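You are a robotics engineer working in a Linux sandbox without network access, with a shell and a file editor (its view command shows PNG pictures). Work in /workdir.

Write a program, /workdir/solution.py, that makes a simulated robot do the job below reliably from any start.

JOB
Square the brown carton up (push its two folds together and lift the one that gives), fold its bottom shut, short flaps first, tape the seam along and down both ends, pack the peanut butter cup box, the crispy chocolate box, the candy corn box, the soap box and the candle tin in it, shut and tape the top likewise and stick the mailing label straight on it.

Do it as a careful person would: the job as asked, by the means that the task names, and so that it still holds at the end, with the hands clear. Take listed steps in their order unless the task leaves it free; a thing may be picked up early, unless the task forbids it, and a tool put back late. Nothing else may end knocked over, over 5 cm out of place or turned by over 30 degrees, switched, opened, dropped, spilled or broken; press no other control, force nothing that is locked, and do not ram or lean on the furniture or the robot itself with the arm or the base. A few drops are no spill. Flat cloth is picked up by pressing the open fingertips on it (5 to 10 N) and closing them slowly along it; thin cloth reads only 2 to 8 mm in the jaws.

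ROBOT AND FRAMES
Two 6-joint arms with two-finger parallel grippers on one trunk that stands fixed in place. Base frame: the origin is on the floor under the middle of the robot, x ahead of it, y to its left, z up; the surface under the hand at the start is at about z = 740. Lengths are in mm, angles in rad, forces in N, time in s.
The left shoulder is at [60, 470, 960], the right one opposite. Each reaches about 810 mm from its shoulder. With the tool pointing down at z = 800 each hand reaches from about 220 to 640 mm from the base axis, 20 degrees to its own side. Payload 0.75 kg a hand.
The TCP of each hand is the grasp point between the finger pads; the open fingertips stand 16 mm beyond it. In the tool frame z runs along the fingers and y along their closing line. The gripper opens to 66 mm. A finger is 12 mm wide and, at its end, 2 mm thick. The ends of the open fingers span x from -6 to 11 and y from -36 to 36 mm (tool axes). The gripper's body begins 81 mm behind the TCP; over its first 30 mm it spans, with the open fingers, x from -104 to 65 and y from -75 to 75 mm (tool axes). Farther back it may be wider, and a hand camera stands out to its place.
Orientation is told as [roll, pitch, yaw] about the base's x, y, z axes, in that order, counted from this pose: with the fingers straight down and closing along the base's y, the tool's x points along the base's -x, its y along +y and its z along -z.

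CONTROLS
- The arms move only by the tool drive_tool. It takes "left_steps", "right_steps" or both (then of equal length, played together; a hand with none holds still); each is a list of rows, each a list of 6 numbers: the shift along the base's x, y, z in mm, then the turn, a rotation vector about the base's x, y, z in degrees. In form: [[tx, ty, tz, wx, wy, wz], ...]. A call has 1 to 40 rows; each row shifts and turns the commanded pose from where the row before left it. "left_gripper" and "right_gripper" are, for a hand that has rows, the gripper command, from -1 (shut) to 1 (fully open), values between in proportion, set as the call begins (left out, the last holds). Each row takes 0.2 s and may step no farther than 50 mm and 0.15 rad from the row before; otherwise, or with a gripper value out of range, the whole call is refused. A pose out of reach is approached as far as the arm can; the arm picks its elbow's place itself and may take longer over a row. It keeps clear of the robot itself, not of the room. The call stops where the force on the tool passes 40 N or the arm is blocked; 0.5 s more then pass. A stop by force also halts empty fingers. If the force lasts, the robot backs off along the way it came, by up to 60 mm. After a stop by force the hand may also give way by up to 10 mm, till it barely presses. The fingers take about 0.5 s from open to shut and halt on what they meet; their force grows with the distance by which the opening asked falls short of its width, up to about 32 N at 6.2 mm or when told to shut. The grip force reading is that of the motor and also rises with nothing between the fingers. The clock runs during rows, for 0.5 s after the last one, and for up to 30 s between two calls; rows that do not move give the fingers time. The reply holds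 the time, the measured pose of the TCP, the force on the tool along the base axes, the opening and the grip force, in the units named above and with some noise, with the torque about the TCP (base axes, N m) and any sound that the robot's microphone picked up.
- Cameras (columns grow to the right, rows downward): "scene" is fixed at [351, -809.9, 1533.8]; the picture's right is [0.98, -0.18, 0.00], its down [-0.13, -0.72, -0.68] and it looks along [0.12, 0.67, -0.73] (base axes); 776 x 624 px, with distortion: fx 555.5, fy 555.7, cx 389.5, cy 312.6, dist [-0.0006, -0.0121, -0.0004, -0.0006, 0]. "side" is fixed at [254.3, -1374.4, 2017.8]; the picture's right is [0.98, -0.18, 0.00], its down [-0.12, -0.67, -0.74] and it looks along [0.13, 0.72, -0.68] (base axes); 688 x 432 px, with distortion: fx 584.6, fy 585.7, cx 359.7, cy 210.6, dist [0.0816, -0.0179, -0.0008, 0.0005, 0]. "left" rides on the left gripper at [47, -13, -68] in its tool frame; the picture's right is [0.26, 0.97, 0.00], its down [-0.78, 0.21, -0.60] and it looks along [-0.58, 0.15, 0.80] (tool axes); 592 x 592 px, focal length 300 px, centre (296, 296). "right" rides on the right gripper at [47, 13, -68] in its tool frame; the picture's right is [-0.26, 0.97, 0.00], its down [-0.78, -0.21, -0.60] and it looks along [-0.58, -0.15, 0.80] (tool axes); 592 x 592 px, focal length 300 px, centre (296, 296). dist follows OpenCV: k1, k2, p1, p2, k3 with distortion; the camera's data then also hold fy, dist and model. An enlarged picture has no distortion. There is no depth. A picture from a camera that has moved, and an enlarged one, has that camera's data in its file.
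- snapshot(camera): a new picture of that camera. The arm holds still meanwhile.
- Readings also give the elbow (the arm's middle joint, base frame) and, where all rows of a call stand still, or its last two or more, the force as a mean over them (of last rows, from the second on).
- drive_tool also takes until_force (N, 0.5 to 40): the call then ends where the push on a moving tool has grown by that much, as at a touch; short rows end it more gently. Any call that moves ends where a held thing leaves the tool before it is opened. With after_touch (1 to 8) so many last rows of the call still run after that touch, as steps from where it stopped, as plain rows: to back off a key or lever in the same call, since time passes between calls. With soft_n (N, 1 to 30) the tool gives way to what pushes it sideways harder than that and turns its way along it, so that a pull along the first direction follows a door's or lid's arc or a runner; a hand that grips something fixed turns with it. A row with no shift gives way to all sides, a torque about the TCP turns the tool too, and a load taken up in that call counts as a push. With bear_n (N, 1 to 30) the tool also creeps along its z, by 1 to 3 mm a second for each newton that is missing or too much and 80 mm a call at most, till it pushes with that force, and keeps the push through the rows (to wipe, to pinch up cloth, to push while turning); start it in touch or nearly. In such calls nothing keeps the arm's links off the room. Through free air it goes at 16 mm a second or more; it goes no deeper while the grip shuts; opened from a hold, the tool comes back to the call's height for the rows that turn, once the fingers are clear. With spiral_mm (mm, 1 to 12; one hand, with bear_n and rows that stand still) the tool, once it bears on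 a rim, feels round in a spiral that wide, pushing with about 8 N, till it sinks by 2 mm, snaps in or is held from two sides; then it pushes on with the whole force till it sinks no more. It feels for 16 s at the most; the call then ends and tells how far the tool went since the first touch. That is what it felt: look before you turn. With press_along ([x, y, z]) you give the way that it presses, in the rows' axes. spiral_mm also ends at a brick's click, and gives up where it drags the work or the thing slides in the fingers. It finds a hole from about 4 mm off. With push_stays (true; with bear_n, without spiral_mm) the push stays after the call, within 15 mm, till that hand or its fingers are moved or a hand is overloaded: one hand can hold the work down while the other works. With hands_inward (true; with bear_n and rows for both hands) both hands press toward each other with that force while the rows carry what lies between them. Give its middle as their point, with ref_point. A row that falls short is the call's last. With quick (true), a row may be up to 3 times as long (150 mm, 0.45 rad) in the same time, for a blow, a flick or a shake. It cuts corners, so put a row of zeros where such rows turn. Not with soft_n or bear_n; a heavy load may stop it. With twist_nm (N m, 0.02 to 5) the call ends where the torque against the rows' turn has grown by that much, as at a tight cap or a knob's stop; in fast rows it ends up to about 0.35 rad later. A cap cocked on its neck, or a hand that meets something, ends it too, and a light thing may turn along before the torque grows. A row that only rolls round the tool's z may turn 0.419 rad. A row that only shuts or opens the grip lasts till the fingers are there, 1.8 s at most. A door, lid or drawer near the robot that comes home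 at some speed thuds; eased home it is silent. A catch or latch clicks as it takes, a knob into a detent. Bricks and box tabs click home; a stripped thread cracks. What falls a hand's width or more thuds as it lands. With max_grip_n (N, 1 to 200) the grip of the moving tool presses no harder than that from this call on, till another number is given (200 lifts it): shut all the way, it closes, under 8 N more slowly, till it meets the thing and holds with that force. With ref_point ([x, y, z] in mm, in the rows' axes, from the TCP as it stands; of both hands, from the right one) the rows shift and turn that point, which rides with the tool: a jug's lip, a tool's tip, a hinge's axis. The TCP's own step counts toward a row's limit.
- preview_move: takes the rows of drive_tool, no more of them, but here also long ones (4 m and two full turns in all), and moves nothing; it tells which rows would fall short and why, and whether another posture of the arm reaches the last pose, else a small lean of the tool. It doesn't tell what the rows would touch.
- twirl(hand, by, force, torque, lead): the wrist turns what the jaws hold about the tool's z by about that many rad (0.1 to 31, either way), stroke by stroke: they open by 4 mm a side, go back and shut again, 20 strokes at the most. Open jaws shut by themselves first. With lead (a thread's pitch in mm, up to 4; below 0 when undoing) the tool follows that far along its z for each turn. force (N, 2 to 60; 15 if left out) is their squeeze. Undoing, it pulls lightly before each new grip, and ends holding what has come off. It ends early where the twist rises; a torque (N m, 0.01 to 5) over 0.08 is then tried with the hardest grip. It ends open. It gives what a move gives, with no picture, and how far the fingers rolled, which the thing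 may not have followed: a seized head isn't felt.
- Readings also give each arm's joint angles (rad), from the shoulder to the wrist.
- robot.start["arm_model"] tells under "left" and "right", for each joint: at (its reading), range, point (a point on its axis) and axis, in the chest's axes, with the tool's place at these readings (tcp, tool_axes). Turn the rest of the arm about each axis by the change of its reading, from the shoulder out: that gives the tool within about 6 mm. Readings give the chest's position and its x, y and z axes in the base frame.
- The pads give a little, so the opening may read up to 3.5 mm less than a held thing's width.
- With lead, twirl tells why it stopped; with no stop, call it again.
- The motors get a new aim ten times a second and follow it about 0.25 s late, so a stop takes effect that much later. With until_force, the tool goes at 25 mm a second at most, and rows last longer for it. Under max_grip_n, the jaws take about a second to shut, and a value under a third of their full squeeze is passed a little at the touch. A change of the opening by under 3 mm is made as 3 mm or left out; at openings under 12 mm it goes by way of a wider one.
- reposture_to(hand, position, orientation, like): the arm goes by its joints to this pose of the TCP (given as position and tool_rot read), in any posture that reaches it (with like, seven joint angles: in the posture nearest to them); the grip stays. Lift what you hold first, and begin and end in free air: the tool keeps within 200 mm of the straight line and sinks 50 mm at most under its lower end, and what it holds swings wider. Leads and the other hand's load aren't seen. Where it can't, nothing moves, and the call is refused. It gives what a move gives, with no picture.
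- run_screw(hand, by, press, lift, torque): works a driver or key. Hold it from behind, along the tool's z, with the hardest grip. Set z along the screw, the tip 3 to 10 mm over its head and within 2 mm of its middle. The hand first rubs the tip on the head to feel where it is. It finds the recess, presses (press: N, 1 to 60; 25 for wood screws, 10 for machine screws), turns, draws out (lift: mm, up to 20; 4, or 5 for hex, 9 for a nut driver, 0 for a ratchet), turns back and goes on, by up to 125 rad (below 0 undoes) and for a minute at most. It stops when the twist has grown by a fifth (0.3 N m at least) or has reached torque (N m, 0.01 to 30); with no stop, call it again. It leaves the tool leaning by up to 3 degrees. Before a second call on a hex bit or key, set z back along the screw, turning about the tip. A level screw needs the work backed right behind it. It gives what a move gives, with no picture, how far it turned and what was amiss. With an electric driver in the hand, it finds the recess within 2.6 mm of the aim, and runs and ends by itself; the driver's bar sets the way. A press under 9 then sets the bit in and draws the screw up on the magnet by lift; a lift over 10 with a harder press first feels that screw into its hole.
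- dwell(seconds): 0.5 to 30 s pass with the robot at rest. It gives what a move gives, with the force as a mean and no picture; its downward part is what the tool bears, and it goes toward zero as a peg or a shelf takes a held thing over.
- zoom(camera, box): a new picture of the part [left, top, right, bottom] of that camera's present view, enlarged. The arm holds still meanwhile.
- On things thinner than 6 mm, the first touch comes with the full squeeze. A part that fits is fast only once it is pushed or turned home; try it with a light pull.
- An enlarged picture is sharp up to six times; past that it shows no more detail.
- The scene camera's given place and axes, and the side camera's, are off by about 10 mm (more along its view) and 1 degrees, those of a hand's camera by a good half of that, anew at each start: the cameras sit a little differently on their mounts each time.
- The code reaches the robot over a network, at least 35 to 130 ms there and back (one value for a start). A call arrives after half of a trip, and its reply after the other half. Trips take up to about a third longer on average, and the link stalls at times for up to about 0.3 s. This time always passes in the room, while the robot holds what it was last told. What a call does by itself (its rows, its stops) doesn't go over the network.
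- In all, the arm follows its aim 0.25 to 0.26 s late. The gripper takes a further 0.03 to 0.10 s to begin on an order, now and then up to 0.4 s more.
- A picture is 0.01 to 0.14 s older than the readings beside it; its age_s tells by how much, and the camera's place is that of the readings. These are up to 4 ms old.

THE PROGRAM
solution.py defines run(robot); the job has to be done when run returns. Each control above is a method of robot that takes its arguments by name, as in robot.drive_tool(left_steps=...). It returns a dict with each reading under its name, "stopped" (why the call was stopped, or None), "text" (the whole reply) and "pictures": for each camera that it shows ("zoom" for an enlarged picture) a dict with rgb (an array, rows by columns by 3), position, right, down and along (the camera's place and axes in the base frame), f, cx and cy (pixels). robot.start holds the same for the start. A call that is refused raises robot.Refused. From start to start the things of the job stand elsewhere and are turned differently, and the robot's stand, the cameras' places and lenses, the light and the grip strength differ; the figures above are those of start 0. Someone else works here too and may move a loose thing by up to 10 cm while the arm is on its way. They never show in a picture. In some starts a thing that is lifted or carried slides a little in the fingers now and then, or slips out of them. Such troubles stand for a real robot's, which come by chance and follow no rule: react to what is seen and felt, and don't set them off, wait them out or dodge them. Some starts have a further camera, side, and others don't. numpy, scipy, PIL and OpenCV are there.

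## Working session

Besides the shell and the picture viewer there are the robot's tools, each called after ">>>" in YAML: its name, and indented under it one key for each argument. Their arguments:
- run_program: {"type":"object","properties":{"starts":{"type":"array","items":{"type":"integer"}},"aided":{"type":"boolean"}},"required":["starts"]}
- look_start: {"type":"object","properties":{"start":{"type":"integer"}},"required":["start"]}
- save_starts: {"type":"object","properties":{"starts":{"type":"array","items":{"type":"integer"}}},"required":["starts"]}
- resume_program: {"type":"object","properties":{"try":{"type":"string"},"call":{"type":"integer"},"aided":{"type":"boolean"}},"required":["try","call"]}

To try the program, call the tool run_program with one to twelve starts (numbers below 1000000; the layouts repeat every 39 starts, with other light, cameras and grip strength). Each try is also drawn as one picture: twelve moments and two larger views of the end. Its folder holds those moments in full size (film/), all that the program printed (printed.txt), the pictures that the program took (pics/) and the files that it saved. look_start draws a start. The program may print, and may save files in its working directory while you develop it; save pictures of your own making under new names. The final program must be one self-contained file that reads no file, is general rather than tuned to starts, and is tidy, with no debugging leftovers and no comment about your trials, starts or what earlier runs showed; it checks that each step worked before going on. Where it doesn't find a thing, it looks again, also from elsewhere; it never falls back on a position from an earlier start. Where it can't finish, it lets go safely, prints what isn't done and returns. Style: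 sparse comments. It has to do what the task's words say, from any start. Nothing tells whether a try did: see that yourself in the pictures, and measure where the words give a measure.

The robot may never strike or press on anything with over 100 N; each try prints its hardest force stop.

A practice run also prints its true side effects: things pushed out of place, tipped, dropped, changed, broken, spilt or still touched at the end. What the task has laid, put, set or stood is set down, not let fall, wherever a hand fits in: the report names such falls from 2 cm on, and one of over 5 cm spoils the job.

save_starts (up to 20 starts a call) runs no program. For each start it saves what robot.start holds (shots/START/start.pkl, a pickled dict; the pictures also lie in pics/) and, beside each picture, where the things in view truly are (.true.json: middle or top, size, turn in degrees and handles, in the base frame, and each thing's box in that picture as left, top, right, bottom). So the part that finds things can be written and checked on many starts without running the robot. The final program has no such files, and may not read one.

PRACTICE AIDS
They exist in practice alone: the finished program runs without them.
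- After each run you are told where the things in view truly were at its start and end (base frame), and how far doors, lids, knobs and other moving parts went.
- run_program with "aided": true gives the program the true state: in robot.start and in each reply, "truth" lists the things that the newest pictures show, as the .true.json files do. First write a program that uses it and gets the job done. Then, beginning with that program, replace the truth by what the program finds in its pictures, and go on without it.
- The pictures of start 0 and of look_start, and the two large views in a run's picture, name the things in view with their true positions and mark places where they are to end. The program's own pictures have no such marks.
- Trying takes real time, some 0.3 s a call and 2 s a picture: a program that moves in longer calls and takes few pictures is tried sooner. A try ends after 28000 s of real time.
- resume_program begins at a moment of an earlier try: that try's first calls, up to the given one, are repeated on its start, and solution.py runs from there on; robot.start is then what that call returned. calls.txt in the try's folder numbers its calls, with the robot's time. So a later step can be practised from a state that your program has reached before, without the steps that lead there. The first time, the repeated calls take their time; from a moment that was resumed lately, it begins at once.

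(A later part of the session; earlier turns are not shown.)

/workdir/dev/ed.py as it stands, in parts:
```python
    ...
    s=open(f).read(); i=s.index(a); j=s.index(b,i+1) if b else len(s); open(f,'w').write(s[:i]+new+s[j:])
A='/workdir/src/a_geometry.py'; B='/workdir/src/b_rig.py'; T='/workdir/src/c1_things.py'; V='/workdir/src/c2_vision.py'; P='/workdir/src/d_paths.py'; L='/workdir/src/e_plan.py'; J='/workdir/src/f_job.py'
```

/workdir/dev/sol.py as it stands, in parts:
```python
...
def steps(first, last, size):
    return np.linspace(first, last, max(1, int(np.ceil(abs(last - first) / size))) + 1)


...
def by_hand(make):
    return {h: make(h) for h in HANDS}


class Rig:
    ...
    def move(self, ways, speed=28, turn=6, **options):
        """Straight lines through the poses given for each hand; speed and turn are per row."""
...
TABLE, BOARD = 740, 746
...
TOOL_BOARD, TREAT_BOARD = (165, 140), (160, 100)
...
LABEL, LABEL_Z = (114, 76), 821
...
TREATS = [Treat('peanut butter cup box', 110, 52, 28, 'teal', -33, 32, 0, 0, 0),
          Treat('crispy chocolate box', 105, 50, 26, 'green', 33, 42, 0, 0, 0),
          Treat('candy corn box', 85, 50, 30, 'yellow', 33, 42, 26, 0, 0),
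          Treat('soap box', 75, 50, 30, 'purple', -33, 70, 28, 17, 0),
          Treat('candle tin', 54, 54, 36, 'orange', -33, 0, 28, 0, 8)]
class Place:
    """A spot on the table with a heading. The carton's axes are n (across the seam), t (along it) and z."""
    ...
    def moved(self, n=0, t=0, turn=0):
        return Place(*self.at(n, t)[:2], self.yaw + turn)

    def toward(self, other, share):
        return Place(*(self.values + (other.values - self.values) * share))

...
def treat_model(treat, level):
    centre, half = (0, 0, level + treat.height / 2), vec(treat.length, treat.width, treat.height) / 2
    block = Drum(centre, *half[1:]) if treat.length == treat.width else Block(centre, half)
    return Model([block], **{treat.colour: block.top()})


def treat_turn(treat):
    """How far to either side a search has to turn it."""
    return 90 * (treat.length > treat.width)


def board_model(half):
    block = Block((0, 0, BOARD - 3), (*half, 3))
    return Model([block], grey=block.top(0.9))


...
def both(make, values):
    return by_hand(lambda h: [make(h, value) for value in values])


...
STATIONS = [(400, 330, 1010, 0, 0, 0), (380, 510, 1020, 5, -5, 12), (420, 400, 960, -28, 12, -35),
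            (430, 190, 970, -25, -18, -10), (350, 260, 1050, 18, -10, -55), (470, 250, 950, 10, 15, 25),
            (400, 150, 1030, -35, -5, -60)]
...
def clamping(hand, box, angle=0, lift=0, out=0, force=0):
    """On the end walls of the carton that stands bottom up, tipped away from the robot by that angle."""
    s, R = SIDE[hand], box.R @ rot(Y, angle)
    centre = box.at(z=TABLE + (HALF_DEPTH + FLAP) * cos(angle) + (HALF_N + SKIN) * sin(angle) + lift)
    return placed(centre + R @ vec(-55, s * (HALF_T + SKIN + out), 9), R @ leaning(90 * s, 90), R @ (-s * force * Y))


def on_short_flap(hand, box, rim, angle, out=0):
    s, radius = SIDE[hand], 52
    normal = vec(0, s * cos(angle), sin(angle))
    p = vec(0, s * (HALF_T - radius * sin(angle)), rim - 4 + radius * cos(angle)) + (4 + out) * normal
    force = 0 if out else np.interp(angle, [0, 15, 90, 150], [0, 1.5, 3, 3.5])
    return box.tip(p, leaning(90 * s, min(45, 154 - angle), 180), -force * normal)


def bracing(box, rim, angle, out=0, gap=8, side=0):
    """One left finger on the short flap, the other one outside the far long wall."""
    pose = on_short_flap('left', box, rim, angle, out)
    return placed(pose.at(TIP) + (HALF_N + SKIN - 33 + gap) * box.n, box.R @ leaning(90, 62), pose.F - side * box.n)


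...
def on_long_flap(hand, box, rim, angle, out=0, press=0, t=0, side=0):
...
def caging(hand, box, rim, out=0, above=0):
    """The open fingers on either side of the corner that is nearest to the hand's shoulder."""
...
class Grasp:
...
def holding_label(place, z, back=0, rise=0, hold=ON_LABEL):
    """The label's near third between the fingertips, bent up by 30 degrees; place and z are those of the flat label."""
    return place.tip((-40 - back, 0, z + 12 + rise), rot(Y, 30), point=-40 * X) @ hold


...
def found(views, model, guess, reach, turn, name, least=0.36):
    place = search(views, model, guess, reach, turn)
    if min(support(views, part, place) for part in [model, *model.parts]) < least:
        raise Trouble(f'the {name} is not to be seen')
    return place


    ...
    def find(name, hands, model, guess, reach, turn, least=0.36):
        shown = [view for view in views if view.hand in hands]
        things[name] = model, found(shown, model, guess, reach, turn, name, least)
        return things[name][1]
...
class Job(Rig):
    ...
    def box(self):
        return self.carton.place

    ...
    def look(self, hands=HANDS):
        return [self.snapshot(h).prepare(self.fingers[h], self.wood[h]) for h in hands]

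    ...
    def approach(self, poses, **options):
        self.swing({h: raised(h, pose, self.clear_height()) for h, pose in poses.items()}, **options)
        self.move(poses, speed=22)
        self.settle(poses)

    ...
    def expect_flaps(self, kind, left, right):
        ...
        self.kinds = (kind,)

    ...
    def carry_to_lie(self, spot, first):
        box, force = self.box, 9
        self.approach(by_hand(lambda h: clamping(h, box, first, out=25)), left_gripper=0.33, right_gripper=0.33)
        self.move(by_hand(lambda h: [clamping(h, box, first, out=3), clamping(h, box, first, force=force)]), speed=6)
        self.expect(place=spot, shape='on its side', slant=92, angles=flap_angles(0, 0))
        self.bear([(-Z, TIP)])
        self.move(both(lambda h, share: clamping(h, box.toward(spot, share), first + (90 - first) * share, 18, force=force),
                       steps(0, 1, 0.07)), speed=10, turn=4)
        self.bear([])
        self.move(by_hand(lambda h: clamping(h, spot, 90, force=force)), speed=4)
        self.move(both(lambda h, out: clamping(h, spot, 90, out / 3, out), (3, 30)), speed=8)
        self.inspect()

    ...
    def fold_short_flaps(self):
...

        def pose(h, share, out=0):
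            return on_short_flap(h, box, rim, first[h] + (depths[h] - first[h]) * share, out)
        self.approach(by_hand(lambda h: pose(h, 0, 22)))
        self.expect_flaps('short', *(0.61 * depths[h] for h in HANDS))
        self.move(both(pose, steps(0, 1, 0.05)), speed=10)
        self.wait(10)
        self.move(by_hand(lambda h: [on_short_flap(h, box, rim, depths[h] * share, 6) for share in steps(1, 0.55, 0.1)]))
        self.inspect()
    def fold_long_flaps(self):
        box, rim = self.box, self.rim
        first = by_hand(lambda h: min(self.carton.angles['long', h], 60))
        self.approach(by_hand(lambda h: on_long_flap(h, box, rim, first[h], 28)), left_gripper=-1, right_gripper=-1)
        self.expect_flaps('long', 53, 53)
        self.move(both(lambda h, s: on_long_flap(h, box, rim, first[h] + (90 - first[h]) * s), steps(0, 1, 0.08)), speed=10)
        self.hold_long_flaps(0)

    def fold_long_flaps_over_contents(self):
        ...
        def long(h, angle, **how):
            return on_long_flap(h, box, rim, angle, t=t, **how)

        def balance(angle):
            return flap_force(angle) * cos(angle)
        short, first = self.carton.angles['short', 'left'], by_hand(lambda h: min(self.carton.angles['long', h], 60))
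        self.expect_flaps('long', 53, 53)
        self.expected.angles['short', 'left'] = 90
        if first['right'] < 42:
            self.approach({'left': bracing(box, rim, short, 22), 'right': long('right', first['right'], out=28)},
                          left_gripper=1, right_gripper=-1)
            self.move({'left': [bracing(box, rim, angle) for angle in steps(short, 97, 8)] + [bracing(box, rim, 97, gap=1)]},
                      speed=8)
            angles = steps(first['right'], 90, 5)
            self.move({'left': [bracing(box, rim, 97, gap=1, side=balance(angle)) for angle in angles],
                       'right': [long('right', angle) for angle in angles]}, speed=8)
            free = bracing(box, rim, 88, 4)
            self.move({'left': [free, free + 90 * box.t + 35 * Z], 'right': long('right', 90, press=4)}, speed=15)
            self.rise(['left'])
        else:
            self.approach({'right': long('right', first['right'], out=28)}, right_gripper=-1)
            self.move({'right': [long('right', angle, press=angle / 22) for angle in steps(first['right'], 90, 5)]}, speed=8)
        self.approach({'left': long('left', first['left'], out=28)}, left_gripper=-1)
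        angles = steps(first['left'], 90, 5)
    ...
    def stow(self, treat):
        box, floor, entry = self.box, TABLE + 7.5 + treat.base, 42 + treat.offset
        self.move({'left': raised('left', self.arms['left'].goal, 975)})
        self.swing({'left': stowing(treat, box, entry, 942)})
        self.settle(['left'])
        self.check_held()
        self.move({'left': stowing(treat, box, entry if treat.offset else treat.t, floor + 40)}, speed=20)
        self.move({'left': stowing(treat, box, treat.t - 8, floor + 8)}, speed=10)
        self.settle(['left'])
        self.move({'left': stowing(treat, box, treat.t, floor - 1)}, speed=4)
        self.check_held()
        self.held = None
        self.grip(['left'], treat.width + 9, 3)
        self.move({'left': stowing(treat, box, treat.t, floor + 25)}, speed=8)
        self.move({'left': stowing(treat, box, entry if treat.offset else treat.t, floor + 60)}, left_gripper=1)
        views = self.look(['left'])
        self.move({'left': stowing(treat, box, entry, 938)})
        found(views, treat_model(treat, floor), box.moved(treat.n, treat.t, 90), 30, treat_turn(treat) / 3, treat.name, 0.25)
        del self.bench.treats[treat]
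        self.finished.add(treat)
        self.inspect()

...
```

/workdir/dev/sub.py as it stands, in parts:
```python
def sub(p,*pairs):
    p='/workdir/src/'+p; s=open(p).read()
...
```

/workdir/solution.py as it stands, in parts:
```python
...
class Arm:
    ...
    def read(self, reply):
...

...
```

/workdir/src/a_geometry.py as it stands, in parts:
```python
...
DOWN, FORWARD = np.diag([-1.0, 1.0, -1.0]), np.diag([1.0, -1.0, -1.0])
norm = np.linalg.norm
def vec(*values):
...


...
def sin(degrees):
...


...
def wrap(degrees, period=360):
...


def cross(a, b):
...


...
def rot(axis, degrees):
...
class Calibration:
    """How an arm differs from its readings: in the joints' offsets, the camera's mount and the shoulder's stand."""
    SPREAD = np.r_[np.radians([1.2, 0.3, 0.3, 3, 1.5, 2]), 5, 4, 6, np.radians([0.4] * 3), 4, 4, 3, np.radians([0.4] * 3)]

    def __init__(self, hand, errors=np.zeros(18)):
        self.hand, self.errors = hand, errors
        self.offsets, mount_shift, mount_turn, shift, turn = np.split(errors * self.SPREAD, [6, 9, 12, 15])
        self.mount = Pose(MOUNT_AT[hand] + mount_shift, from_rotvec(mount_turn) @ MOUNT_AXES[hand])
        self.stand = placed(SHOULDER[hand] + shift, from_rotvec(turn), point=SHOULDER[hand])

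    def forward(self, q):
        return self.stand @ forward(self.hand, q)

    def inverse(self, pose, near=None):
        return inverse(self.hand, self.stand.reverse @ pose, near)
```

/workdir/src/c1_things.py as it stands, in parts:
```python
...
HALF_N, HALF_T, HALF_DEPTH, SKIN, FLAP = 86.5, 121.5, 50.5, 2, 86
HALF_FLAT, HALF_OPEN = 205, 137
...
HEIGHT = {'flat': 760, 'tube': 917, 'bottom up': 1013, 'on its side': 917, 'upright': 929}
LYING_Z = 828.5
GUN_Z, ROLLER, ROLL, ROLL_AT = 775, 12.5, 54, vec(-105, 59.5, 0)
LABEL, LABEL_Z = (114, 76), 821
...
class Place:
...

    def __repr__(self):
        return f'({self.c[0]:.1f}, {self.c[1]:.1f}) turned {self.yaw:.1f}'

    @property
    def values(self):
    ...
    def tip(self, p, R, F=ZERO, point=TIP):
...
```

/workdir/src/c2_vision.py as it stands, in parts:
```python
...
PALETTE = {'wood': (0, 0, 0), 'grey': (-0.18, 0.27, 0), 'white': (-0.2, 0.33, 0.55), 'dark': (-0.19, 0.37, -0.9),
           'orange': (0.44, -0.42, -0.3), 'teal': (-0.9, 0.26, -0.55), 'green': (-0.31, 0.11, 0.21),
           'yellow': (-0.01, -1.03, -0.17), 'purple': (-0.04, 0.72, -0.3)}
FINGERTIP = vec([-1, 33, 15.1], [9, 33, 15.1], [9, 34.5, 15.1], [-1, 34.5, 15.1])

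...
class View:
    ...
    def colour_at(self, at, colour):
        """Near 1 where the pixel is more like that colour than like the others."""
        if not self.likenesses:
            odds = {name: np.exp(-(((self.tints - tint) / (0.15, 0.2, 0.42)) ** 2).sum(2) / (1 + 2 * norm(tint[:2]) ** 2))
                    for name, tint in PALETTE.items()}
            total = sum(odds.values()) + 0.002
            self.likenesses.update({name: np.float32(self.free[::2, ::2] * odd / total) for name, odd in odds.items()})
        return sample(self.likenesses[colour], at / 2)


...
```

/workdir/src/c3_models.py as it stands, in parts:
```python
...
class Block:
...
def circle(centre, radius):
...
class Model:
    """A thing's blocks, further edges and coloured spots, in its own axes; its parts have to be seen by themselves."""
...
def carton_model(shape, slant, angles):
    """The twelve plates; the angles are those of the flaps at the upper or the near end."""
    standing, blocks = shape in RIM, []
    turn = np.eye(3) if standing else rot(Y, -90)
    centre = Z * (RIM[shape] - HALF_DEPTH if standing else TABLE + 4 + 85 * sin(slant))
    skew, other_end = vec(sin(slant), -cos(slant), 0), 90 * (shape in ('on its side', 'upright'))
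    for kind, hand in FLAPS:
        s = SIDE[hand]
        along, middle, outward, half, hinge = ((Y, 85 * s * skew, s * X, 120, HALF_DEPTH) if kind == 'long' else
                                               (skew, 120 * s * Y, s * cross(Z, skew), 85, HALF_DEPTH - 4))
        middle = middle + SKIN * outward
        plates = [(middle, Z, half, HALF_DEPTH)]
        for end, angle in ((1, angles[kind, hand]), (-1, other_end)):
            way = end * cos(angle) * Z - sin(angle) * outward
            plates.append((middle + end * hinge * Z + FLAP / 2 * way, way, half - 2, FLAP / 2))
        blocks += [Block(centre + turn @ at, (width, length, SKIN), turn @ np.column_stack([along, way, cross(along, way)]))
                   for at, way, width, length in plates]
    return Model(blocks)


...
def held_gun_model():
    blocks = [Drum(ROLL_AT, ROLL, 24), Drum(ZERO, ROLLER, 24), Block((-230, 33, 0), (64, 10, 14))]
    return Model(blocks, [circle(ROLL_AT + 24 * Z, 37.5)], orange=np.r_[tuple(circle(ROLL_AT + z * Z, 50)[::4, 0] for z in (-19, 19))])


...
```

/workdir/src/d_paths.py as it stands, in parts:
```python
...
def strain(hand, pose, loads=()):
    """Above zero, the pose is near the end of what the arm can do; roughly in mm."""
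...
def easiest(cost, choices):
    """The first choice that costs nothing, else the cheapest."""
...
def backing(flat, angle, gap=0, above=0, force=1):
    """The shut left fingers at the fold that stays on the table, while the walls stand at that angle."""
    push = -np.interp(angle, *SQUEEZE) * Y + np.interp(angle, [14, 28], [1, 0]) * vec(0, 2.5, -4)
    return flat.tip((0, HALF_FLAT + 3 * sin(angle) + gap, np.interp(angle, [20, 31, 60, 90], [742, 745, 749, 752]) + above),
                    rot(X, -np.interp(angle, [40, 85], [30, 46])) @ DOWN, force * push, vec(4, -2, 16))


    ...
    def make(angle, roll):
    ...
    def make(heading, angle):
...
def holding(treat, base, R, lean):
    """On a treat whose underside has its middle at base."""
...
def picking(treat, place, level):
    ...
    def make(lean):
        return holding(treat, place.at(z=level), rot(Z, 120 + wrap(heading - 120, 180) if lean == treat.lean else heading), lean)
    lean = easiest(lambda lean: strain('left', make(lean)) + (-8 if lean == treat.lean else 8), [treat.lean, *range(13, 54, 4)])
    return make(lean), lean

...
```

```bash
cd /workdir && awk 'length>120 {print FILENAME":"FNR": "length}' src/*.py | wc -l; awk 'length>120 {print FILENAME":"FNR": "length}' src/*.py | tr '\n' ' '; echo; cat build.py; cat sm; echo; cat lg; python3 - <<'E'
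import ast,collections,re
src=open('/workdir/solution.py').read()
t=ast.parse(src)
words=collections.Counter(re.findall(r'[A-Za-z_]\w*',src))
defs=set()
for n in ast.walk(t):
    if isinstance(n,(ast.FunctionDef,ast.ClassDef)): defs.add(n.name)
    if isinstance(n,ast.Name) and isinstance(n.ctx,ast.Store): defs.add(n.id)
    if isinstance(n,ast.Attribute) and isinstance(n.ctx,ast.Store): defs.add(n.attr)
print([d for d in defs if words[d]<2])
# unused args / locals
for f in ast.walk(t):
    if isinstance(f,ast.FunctionDef):
        loads={n.id for n in ast.walk(f) if isinstance(n,ast.Name) and isinstance(n.ctx,ast.Load)}
        st={n.id for n in ast.walk(f) if isinstance(n,ast.Name) and isinstance(n.ctx,ast.Store)}|{a.arg for a in f.args.args}
        u=st-loads-{'_','self'}
        if u: print(f.name,u)
E
```

```text
25
src/a_geometry.py:189: 122 src/c2_vision.py:79: 122 src/c3_models.py:159: 124 src/c3_models.py:199: 135 src/d_paths.py:76: 121 src/d_paths.py:91: 124 src/d_paths.py:219: 129 src/d_paths.py:220: 128 src/e2_finding.py:31: 123 src/e2_finding.py:55: 125 src/e_plan.py:25: 123 src/e_plan.py:131: 121 src/f_job.py:202: 127 src/f_job.py:207: 121 src/f_job.py:221: 124 src/f_job.py:243: 121 src/f_job.py:251: 124 src/f_job.py:269: 125 src/f_job.py:279: 125 src/f_job.py:371: 122 src/f_job.py:381: 128 src/f_job.py:463: 124 src/f_job.py:519: 125 src/f_job.py:537: 122 src/f_job.py:612: 127 
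"""build.py final | build.py <experiment file>"""
import sys,glob,shutil
src=''.join(open(f).read() for f in sorted(glob.glob('/workdir/src/*.py')))
open('/workdir/dev/sol.py','w').write(src)
if len(sys.argv)>1:
    if sys.argv[1]=='final': open('/workdir/solution.py','w').write(src)
    else: open('/workdir/solution.py','w').write("import sys; sys.path.insert(0,'/workdir/dev')\nfrom h import *\n"+open(sys.argv[1]).read())
#!/bin/bash
# sm RUNNUMBER: the unusual lines of each log
for d in /workdir/runs/$1_*; do r=$(basename $d); echo "=== ${r#*_start} L$(( ${r#*_start} % 39 ))"; /workdir/lg $r | grep -v "^-- [^#]*$" | grep -v "  \[[0-9]*\] \(flat\|tube\|bott\|upri\|on i\) [^ET]*$" | grep -v "frame\|bare 0\|hold\|label moved\|label on .*s0.[5-9]\|degrees off\|s0.[6-9][0-9] $" | sed 's/ heard//; s/[0-9]*:\([rS]\)/\1/g; s/ (the readings.*//' | cut -c1-150 | paste -sd' ' | sed 's/  */ /g'; done

#!/bin/bash
# lg RUN [grep-pattern]: filtered log
grep -v "stops so far: [0-9]*\(, the hardest at [0-9]* N\)\?$" /workdir/runs/$1/log.txt | grep -v "\] let_go" | sed 's/; the commanded pose is now.*//; s/ (the readings are.*//; s/Trying to [^:]*: //' | grep "${2:-.}" | cut -c1-230
['__matmul__', '__repr__', 'LYING_Z', 'run', '__add__']
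```

```bash
cd /workdir && cat dev/h.py && cat exp/full.py exp/r4.py && ls runs | tail -30 && du -sh runs && df -h /workdir | tail -1
```

```text
"""harness: the real Job with logs; with aided runs also errors against the truth"""
import re,sys,os,pickle,time,traceback
from sol import *
import sol
from truth import *
np.set_printoptions(precision=1, suppress=True, linewidth=220)
LOG=open('log.txt','a')
def log(*a): print(*a,file=LOG,flush=True)
sol.print=lambda *a: (log('  PRINT',*a),print(*a))
NOW=[None]
def rigid(A,B):
    a,b=A@(1,1j),B@(1,1j); r=((b-b.mean())*(a-a.mean()).conj()).sum(); r/=abs(r); t=b.mean()-r*a.mean()
    return Place(t.real,t.imag,np.degrees(np.angle(r)))
def carry(F,p): return Place(*F.world(p.c)[:2],p.yaw+F.yaw)
def wrapped(name,after):
    f=getattr(sol,name)
    def g(*a,**k):
        r=f(*a,**k); after(r,*a); return r
    setattr(sol,name,g)
def _found(p,views,model,guess,reach,turn,name,*a):
    s=NOW[0]
    if not s.bench: return
    T=s.seen; t=next((t for t in TREATS if t.name==name),None)
    q=true_treat(T,t) if t else true_gun(T) if name=='tape gun' else true_label(T)
    e=''
    if q and s.F: q=carry(s.F,q); d=q.local(p.c)[:2]; y=wrap(p.yaw-q.yaw,180)*(name!='candle tin'); e=f'err{d} {y:.1f}' if norm(d)>3.5 or abs(y)>2 or 'label' in name else ''
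    sup=support(views,model,p); mv=norm(p.c-guess.c)
    if e or mv>6 or sup<0.55 or s.verbose: log(f'  [{s.count}] {name[:9]} moved{guess.local(p.c)[:2]} {wrap(p.yaw-guess.yaw,180):.0f} s{sup:.2f}',e)
wrapped('found',_found)
wrapped('grasp_in',lambda g,*a: log(f'  grasp {g.pivot:.1f} {g.slide}'))
wrapped('hold_in',lambda h,*a: log('  hold',h.p-ON_LABEL.p,f'{np.degrees(to_rotvec(h.R@ON_LABEL.R.T))}'))
wrapped('bare_spots',lambda n,*a: log('  bare',n))
wrapped('fitted_carton',lambda r,*a: setattr(NOW[0],'share',max(r[1],NOW[0].share)))
class Stop(Exception): pass
class Watch(Job):
    verbose=False; until=None; F=None; share=0; peeks=False
    def __init__(s,robot,run=None,call=0):
        os.makedirs('st',exist_ok=True); os.makedirs('vw',exist_ok=True); s.count=call; s.seen={}; s.all={}; s.time=0; s.sounds=[]; NOW[0]=s
        if run: s.__dict__.update(pickle.load(open(f'/workdir/runs/{run}/st/{call}','rb'))); s.robot=robot
        else:
            Job.__init__(s,robot); s.cams={c:{**{k:v for k,v in p.items() if k!='rgb'},'shape':p['rgb'].shape} for c,p in robot.start['pictures'].items()}
        s.reply=robot.start
    def save(s): pickle.dump({k:v for k,v in s.__dict__.items() if k not in('robot','reply','until','verbose','peeks')},open(f'st/{s.count}','wb'))
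    def drive(s,paths,**k):
        try: Job.drive(s,paths,**k)
        finally:
            with open('rec.pkl','ab') as f:
                fr=[x for x in traceback.extract_stack() if x.filename.endswith('sol.py') and x.name in vars(Job)]
                for h in paths:
                    a=s.arms[h]; g=paths[h][-1]
                    pickle.dump(dict(n=s.count,h=h,q=a.angles,tip=a.tip,goal=g.at(a.point),F=g.F,R=a.pose.R,GR=g.R,force=s.reply.get(h+'_force'),opening=a.opening,trim=a.trim,heard=s.reply.get('heard'),
                        box=s.box and s.box.values,where='/'.join(x.name for x in fr[-2:]),line=fr[-1].lineno if fr else 0,t=s.time),f)
    def call(s,control,**k):
        r=Job.call(s,control,**k); s.count+=1
        if control!='snapshot': s.reply=r; s.time=r['time']; s.seen={}
        s.seen.update(names(r.get('truth'))); s.all.update(s.seen); s.truth=r.get('truth')
        if r.get('stopped'): log('  STOP',s.count,'/'.join(x.name for x in traceback.extract_stack() if x.name in vars(Job) and x.name[:4]!='work'),r['stopped'][:110])
        if control!='snapshot':
            odd=[l for l in r['text'].split('\n') if l.strip() and not re.match(r'(time|left_|right_|(left|right) joints allow|chest|heard|truth|stopped in|stops so far)',l.strip())]
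            if odd and not r.get('stopped'): log('  TEXT',s.count,'/'.join(x.name for x in traceback.extract_stack() if x.name in vars(Job) and x.name[:4]!='work'),' / '.join(odd).replace('out of reach, approached as far as the arm can','OOR')[:170])
            if s.verbose: open('texts.txt','a').write(f"#{s.count} {[k for k in r]}\n{r['text']}\n")
        if r.get('heard'): s.sounds.append(f"{s.count}:{r['heard'].replace('rip','r').replace(', ','').replace('snap','S')}")
        return r
    def snapshot(s,h):
        v=Job.snapshot(s,h); v.n=s.count
        pickle.dump(({k:x for k,x in v.__dict__.items() if k!='rgb'},s.truth,s.carton,s.expected,s.kinds),open(f'vw/{s.count:03d}','wb')); return v
    def inspect(s):
        s.share=0; e=s.expected; kinds=s.kinds
        try: V=Job.inspect(s)
        except Trouble: log('  unseen',f's{s.share:.2f}'); raise
        c=s.carton; T=s.seen
        if s.F is None and s.all:
            A=s.all; Q=[(true_treat(A,t),p) for t,p in s.bench.treats.items()]+[(true_label(A),s.bench.label),(true_box(A,'flat',None)[0],e.place)]
            Q=[(a.c[:2],b.c[:2]) for a,b in Q if a]; s.F=rigid(*map(np.array,zip(*Q))); log('  frame',s.F,'edge',s.bench.edge)
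        o=f'  [{s.count}] {c.shape[:4]} {c.place.values} d{e.place.local(c.place.c)[:2]} {c.place.yaw-e.place.yaw:.0f} sl{c.slant:.0f} '+' '.join(f'{k[0][0]}{k[1][0].upper()}{c.angles[k]:.0f}' for k in FLAPS if k[0] in kinds)+f' s{s.share:.2f}'+'*'*(len(V)//2-1)
        try: r=s.F and true_box(T,c.shape,c.place)
        except Exception: r=None
        if r:
            q=carry(s.F,r[0]); d=q.local(c.place.c)[:2]; y=wrap(c.place.yaw-q.yaw,180); w=T.get(C+' left wall',{}).get('now',c.slant)
            if norm(d)>3 or abs(y)>1.5 or min(abs(w-c.slant),abs(180-w-c.slant))>4: o+=f' ERR{d} {y:.1f} wall{w:.0f}'
            o+=''.join(f' TRUE {k[0][0]}{k[1][0].upper()}{v:.0f}' for k,v in r[1].items() if k[0] in kinds and abs(v-c.angles[k])>5 and not(k[0]=='long' and v>85))
        if norm(e.place.c-c.place.c)>2 or kinds or 'ERR' in o or s.share<.3 or s.verbose: log(o)
        return V
    def work_on(s,name,action):
        if s.until and s.until in name and not s.attempt: raise Stop
        s.save(); log(f'-- {name}{" #%d"%s.attempt*bool(s.attempt)} @{s.count} t={s.time:.0f}'); s.sounds=[]
        r=Job.work_on(s,name,action)
        if s.sounds: log('  heard',' '.join(s.sounds)[:500])
        if s.peeks: s.peek(name.replace(' ','_').replace("'",''))
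        return r
    def let_go(s):
        s.status('let_go'); Job.let_go(s)
    def go(s,until=None):
        s.until=until
        try: r=s.work(); log('END',r or 'DONE',f'@{s.count} t={s.time:.0f}')
        except Stop: s.save(); log('END until',s.count)
        except Exception: log('END crash',traceback.format_exc()[-900:])
    def status(s,tag='',hands=HANDS):
        t=f'  [{s.count}] {tag}'
        for h in hands:
            a=s.arms[h]; t+=f' | {h[0]} {a.tip} e{-a.error} F{np.array(s.reply.get(h+"_force",0))} o{a.opening}'
        log(t)
    def peek(s,tag='',cam='scene',at=(430,0,830),r=330):
        c=s.cams[cam]; P=(vec(*at)-c['position'])@np.column_stack([c['right'],c['down'],c['along']]); u=P[:2]/P[2]*c['f']+(c['cx'],c['cy']); k=r*c['f']/norm(P); H,W=c['shape'][:2]
        box=[int(max(0,u[0]-k)),int(max(0,u[1]-k*.8)),int(min(W,u[0]+k)),int(min(H,u[1]+k*.8))]
        r=s.robot.zoom(camera=cam,box=box); s.count+=1
        cv2.imwrite(f'p{s.count:03d}_{tag}.png',r['pictures']['zoom']['rgb'][:,:,::-1]); s.seen.update(names(r.get('truth')))
def run(robot):
    Watch(robot).go()
from h import *
def run(robot):
    Watch(robot,'111_start136',226).go(until='pack')
110_start137
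110_start151
110_start153
111_start118
111_start122
111_start125
111_start128
111_start130
111_start131
111_start132
111_start133
111_start134
111_start136
111_start138
111_start140
112_start136
113_start135
113_start141
113_start142
113_start144
113_start145
113_start146
113_start147
113_start148
113_start149
113_start150
113_start154
113_start155
114_start160
114_start198
5.4G	runs
/dev/vda        252G  7.2G   74G   9% /
```

```bash
cd /workdir && rm -rf src_bak_0510 && cp -r src src_bak_0510 && cat dev/sub.py && cat > /tmp/e1.py <<'E'
from sub import sub
sub('a_geometry.py', """    SPREAD = np.r_[np.radians([1.2, 0.3, 0.3, 3, 1.5, 2]), 5, 4, 6, np.radians([0.4] * 3), 4, 4, 3, np.radians([0.4] * 3)]
""", """    SPREAD = np.r_[np.radians([1.2, 0.3, 0.3, 3, 1.5, 2]),
                   5, 4, 6, np.radians([0.4] * 3),
                   4, 4, 3, np.radians([0.4] * 3)]
""")
sub('c1_things.py', "LYING_Z = 828.5\n", "", """    def __repr__(self):
        return f'({self.c[0]:.1f}, {self.c[1]:.1f}) turned {self.yaw:.1f}'

""", "")
sub('c2_vision.py', """            odds = {name: np.exp(-(((self.tints - tint) / (0.15, 0.2, 0.42)) ** 2).sum(2) / (1 + 2 * norm(tint[:2]) ** 2))
                    for name, tint in PALETTE.items()}
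""", """            odds = {name: np.exp(-(((self.tints - tint) / TINT_SPREAD) ** 2).sum(2) / (1 + 2 * norm(tint[:2]) ** 2))
                    for name, tint in PALETTE.items()}
""", "FINGERTIP = vec(", "TINT_SPREAD = (0.15, 0.2, 0.42)\nFINGERTIP = vec(")
sub('c3_models.py', """        blocks += [Block(centre + turn @ at, (width, length, SKIN), turn @ np.column_stack([along, way, cross(along, way)]))
                   for at, way, width, length in plates]
""", """        for at, way, width, length in plates:
            axes = np.column_stack([along, way, cross(along, way)])
            blocks.append(Block(centre + turn @ at, (width, length, SKIN), turn @ axes))
""", """    return Model(blocks, [circle(ROLL_AT + 24 * Z, 37.5)], orange=np.r_[tuple(circle(ROLL_AT + z * Z, 50)[::4, 0] for z in (-19, 19))])
""", """    tape = np.concatenate([circle(ROLL_AT + z * Z, 50)[::4, 0] for z in (-19, 19)])
    return Model(blocks, [circle(ROLL_AT + 24 * Z, 37.5)], orange=tape)
""")
sub('d_paths.py', """    return flat.tip((0, HALF_FLAT + 3 * sin(angle) + gap, np.interp(angle, [20, 31, 60, 90], [742, 745, 749, 752]) + above),
                    rot(X, -np.interp(angle, [40, 85], [30, 46])) @ DOWN, force * push, vec(4, -2, 16))
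""", """    p = 0, HALF_FLAT + 3 * sin(angle) + gap, np.interp(angle, [20, 31, 60, 90], [742, 745, 749, 752]) + above
    return flat.tip(p, rot(X, -np.interp(angle, [40, 85], [30, 46])) @ DOWN, force * push, vec(4, -2, 16))
""", """        return holding(treat, place.at(z=level), rot(Z, 120 + wrap(heading - 120, 180) if lean == treat.lean else heading), lean)
    lean = easiest(lambda lean: strain('left', make(lean)) + (-8 if lean == treat.lean else 8), [treat.lean, *range(13, 54, 4)])
""", """        yaw = 120 + wrap(heading - 120, 180) if lean == treat.lean else heading
        return holding(treat, place.at(z=level), rot(Z, yaw), lean)
    leans = [treat.lean, *range(13, 54, 4)]
    lean = easiest(lambda lean: strain('left', make(lean)) + (-8 if lean == treat.lean else 8), leans)
""")
E
./py /tmp/e1.py; awk 'length>120 {print FILENAME":"FNR": "$0}' src/*.py
```

```text
def sub(p,*pairs):
    p='/workdir/src/'+p; s=open(p).read()
    for a,b in zip(pairs[::2],pairs[1::2]):
        assert s.count(a)==1,(p,a,s.count(a))
        s=s.replace(a,b)
    open(p,'w').write(s)
src/d_paths.py:76:     x, y, z, about_x, about_y, about_z = STATIONS[index] + attempt * vec(0, 15, 12, 3, -4, 0) * (-1) ** (index + attempt)
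src/e2_finding.py:31:     find('treat board', ['left'], board_model(TREAT_BOARD), Place(*np.mean([p.c[:2] for p in treats], 0), 0), 100, 90, 0.3)
src/e2_finding.py:55:     """The carton as expected or, failing that, in another shape that it can have come to; kinds are the flaps to measure."""
src/e_plan.py:25:     """Up the first end, along the seam and down the other end: the roller's t and z, the handle's lean, the rips heard."""
src/e_plan.py:131:                        + [strain('left', holding(treat, place.at(z=BOARD), place.R, a)) / 2 for a in (lean, treat.lean)])
src/f_job.py:202:             self.move(both(lambda h, share: caging(h, box.toward(beyond, share), rim), steps(0, 1, 0.1)[1:]), speed=10, turn=3)
src/f_job.py:207:         """Clamps the carton that stands bottom up between the hands and lays it on a long side; again if it has slid."""
src/f_job.py:221:         self.move(both(lambda h, share: clamping(h, box.toward(spot, share), first + (90 - first) * share, 18, force=force),
src/f_job.py:243:         self.move(by_hand(lambda h: [on_short_flap(h, box, rim, depths[h] * share, 6) for share in steps(1, 0.55, 0.1)]))
src/f_job.py:251:         self.move(both(lambda h, s: on_long_flap(h, box, rim, first[h] + (90 - first[h]) * s), steps(0, 1, 0.08)), speed=10)
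src/f_job.py:269:             self.move({'left': [bracing(box, rim, angle) for angle in steps(short, 97, 8)] + [bracing(box, rim, 97, gap=1)]},
src/f_job.py:279:             self.move({'right': [long('right', angle, press=angle / 22) for angle in steps(first['right'], 90, 5)]}, speed=8)
src/f_job.py:371:         """Rolls the gun through the points while the left hand pushes against it; the opening tells how far it twists."""
src/f_job.py:381:         """The tape rips off the roll every 20 mm; where that is not heard, the gun goes a little farther and presses harder."""
src/f_job.py:463:             treats[treat] = found(self.look(['left']), treat_model(treat, level), place, 130, treat_turn(treat), treat.name)
src/f_job.py:519:         found(views, treat_model(treat, floor), box.moved(treat.n, treat.t, 90), 30, treat_turn(treat) / 3, treat.name, 0.25)
src/f_job.py:537:         self.move({'right': [holding_label(label, LABEL_Z, *way) for way in ((-5, 20), (-14, 55), (-14, 115))]}, speed=10)
src/f_job.py:612:                 *[(f'pack the {treat.name}', treat in self.finished, functools.partial(self.pack, treat)) for treat in TREATS],
```

```bash
cd /workdir && cat > /tmp/e2.py <<'E'
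from sub import sub
sub('d_paths.py', """    x, y, z, about_x, about_y, about_z = STATIONS[index] + attempt * vec(0, 15, 12, 3, -4, 0) * (-1) ** (index + attempt)
""", """    change = attempt * vec(0, 15, 12, 3, -4, 0) * (-1) ** (index + attempt)
    x, y, z, about_x, about_y, about_z = STATIONS[index] + change
""")
sub('e2_finding.py', """    find('treat board', ['left'], board_model(TREAT_BOARD), Place(*np.mean([p.c[:2] for p in treats], 0), 0), 100, 90, 0.3)
""", """    middle = Place(*np.mean([place.c[:2] for place in treats], 0), 0)
    find('treat board', ['left'], board_model(TREAT_BOARD), middle, 100, 90, 0.3)
""", "The carton as expected or, failing that, in another shape that it can have come to; kinds are the flaps to measure.",
"The carton as expected, else in another shape that it can have come to; kinds are the flaps to measure.")
sub('e_plan.py', "Up the first end, along the seam and down the other end: the roller's t and z, the handle's lean, the rips heard.",
"Up one end, along the seam and down the other end: the roller's t and z, the handle's lean, the rips heard.",
"""                       + [strain('left', holding(treat, place.at(z=BOARD), place.R, a)) / 2 for a in (lean, treat.lean)])
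""", """                       + [strain('left', holding(treat, place.at(z=BOARD), place.R, angle)) / 2
                          for angle in (lean, treat.lean)])
""")
sub('f_job.py', """            self.move(both(lambda h, share: caging(h, box.toward(beyond, share), rim), steps(0, 1, 0.1)[1:]), speed=10, turn=3)
""", """            self.move(both(lambda h, share: caging(h, box.toward(beyond, share), rim), steps(0, 1, 0.1)[1:]),
                      speed=10, turn=3)
""", "Clamps the carton that stands bottom up between the hands and lays it on a long side; again if it has slid.",
"Clamps the carton between the hands and lays it on a long side; again if it has slid.",
"""        box, force = self.box, 9
""", """        box, force = self.box, 9

        def carrying(h, share):
            return clamping(h, box.toward(spot, share), first + (90 - first) * share, 18, force=force)
""", """        self.move(both(lambda h, share: clamping(h, box.toward(spot, share), first + (90 - first) * share, 18, force=force),
                       steps(0, 1, 0.07)), speed=10, turn=4)
""", """        self.move(both(carrying, steps(0, 1, 0.07)), speed=10, turn=4)
""", """        self.move(by_hand(lambda h: [on_short_flap(h, box, rim, depths[h] * share, 6) for share in steps(1, 0.55, 0.1)]))
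""", """        self.move(both(lambda h, share: on_short_flap(h, box, rim, depths[h] * share, 6), steps(1, 0.55, 0.1)))
""", """        self.approach(by_hand(lambda h: on_long_flap(h, box, rim, first[h], 28)), left_gripper=-1, right_gripper=-1)
        self.expect_flaps('long', 53, 53)
        self.move(both(lambda h, s: on_long_flap(h, box, rim, first[h] + (90 - first[h]) * s), steps(0, 1, 0.08)), speed=10)
""", """
        def pose(h, share, out=0):
            return on_long_flap(h, box, rim, first[h] + (90 - first[h]) * share, out)
        self.approach(by_hand(lambda h: pose(h, 0, 28)), left_gripper=-1, right_gripper=-1)
        self.expect_flaps('long', 53, 53)
        self.move(both(pose, steps(0, 1, 0.08)), speed=10)
""", """            self.move({'left': [bracing(box, rim, angle) for angle in steps(short, 97, 8)] + [bracing(box, rim, 97, gap=1)]},
                      speed=8)
            angles = steps(first['right'], 90, 5)
""", """            down = [bracing(box, rim, angle) for angle in steps(short, 97, 8)]
            self.move({'left': down + [bracing(box, rim, 97, gap=1)]}, speed=8)
""", """        if first['right'] < 42:
""", """        angles = steps(first['right'], 90, 5)
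        if first['right'] < 42:
""", """            self.move({'right': [long('right', angle, press=angle / 22) for angle in steps(first['right'], 90, 5)]}, speed=8)
""", """            self.move({'right': [long('right', angle, press=angle / 22) for angle in angles]}, speed=8)
""", "Rolls the gun through the points while the left hand pushes against it; the opening tells how far it twists.",
"Rolls the gun through the points, the left hand pushing against it; the opening tells how far it twists.",
"The tape rips off the roll every 20 mm; where that is not heard, the gun goes a little farther and presses harder.",
"The tape rips off the roll every 20 mm; where that is not heard, the gun goes on a little, harder.",
"""            treats[treat] = found(self.look(['left']), treat_model(treat, level), place, 130, treat_turn(treat), treat.name)
""", """            views = self.look(['left'])
            treats[treat] = found(views, treat_model(treat, level), place, 130, treat_turn(treat), treat.name)
""", """        found(views, treat_model(treat, floor), box.moved(treat.n, treat.t, 90), 30, treat_turn(treat) / 3, treat.name, 0.25)
""", """        bed = box.moved(treat.n, treat.t, 90)
        found(views, treat_model(treat, floor), bed, 30, treat_turn(treat) / 3, treat.name, 0.25)
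""", """        self.move({'right': [holding_label(label, LABEL_Z, *way) for way in ((-5, 20), (-14, 55), (-14, 115))]}, speed=10)
""", """        peeling = [holding_label(label, LABEL_Z, *way) for way in ((-5, 20), (-14, 55), (-14, 115))]
        self.move({'right': peeling}, speed=10)
""", """                *[(f'pack the {treat.name}', treat in self.finished, functools.partial(self.pack, treat)) for treat in TREATS],
""", """                *[(f'pack the {t.name}', t in self.finished, functools.partial(self.pack, t)) for t in TREATS],
""")
E
./py /tmp/e2.py; awk 'length>120 {print FILENAME":"FNR": "$0}' src/*.py
python3 - <<'E'
p='/workdir/dev/h.py'; s=open(p).read()
if '__repr__' not in s:
    s=s.replace("NOW=[None]\n","NOW=[None]\nPlace.__repr__=lambda s: f'({s.c[0]:.1f}, {s.c[1]:.1f}) turned {s.yaw:.1f}'\n",1); open(p,'w').write(s)
E
grep -n "LYING_Z" dev/*.py | grep -v "^dev/sol.py" | head; python3 build.py; (time ./py dev/sim.py 0 5 16 22 35) 2>&1 | tail -30 | cut -c1-200
```

```text
lay_label@1858:upr label low 5 0:-876 16:-877 35:-878 22:-878 5:-880
return_gun@1667:bot l hits carton 5 35:3.21 22:3.21 16:3.21 5:3.21 0:3.21
return_gun@1667:upr l hits carton 5 35:3.21 22:3.21 16:3.21 5:3.21 0:3.21
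return_gun@1676:bot g table 5 35:19.6 22:19.6 16:19.6 5:19.6 0:19.6
return_gun@1676:upr g table 5 35:19.6 22:19.6 16:19.6 5:19.6 0:19.6
slide_flat@1419:fla r q5 1 22:-0.0829
slide_flat@1421:fla r q5 1 22:-0.0606
slide_flat@1422:fla r q5 1 22:-0.0824

real	0m49.242s
user	0m47.068s
sys	0m0.259s
```

```bash
cd /workdir && python3 build.py final && cp solution.py v/final_v3.py && python3 -c "import ast;ast.parse(open('solution.py').read())"
```

```text
(no output)
```

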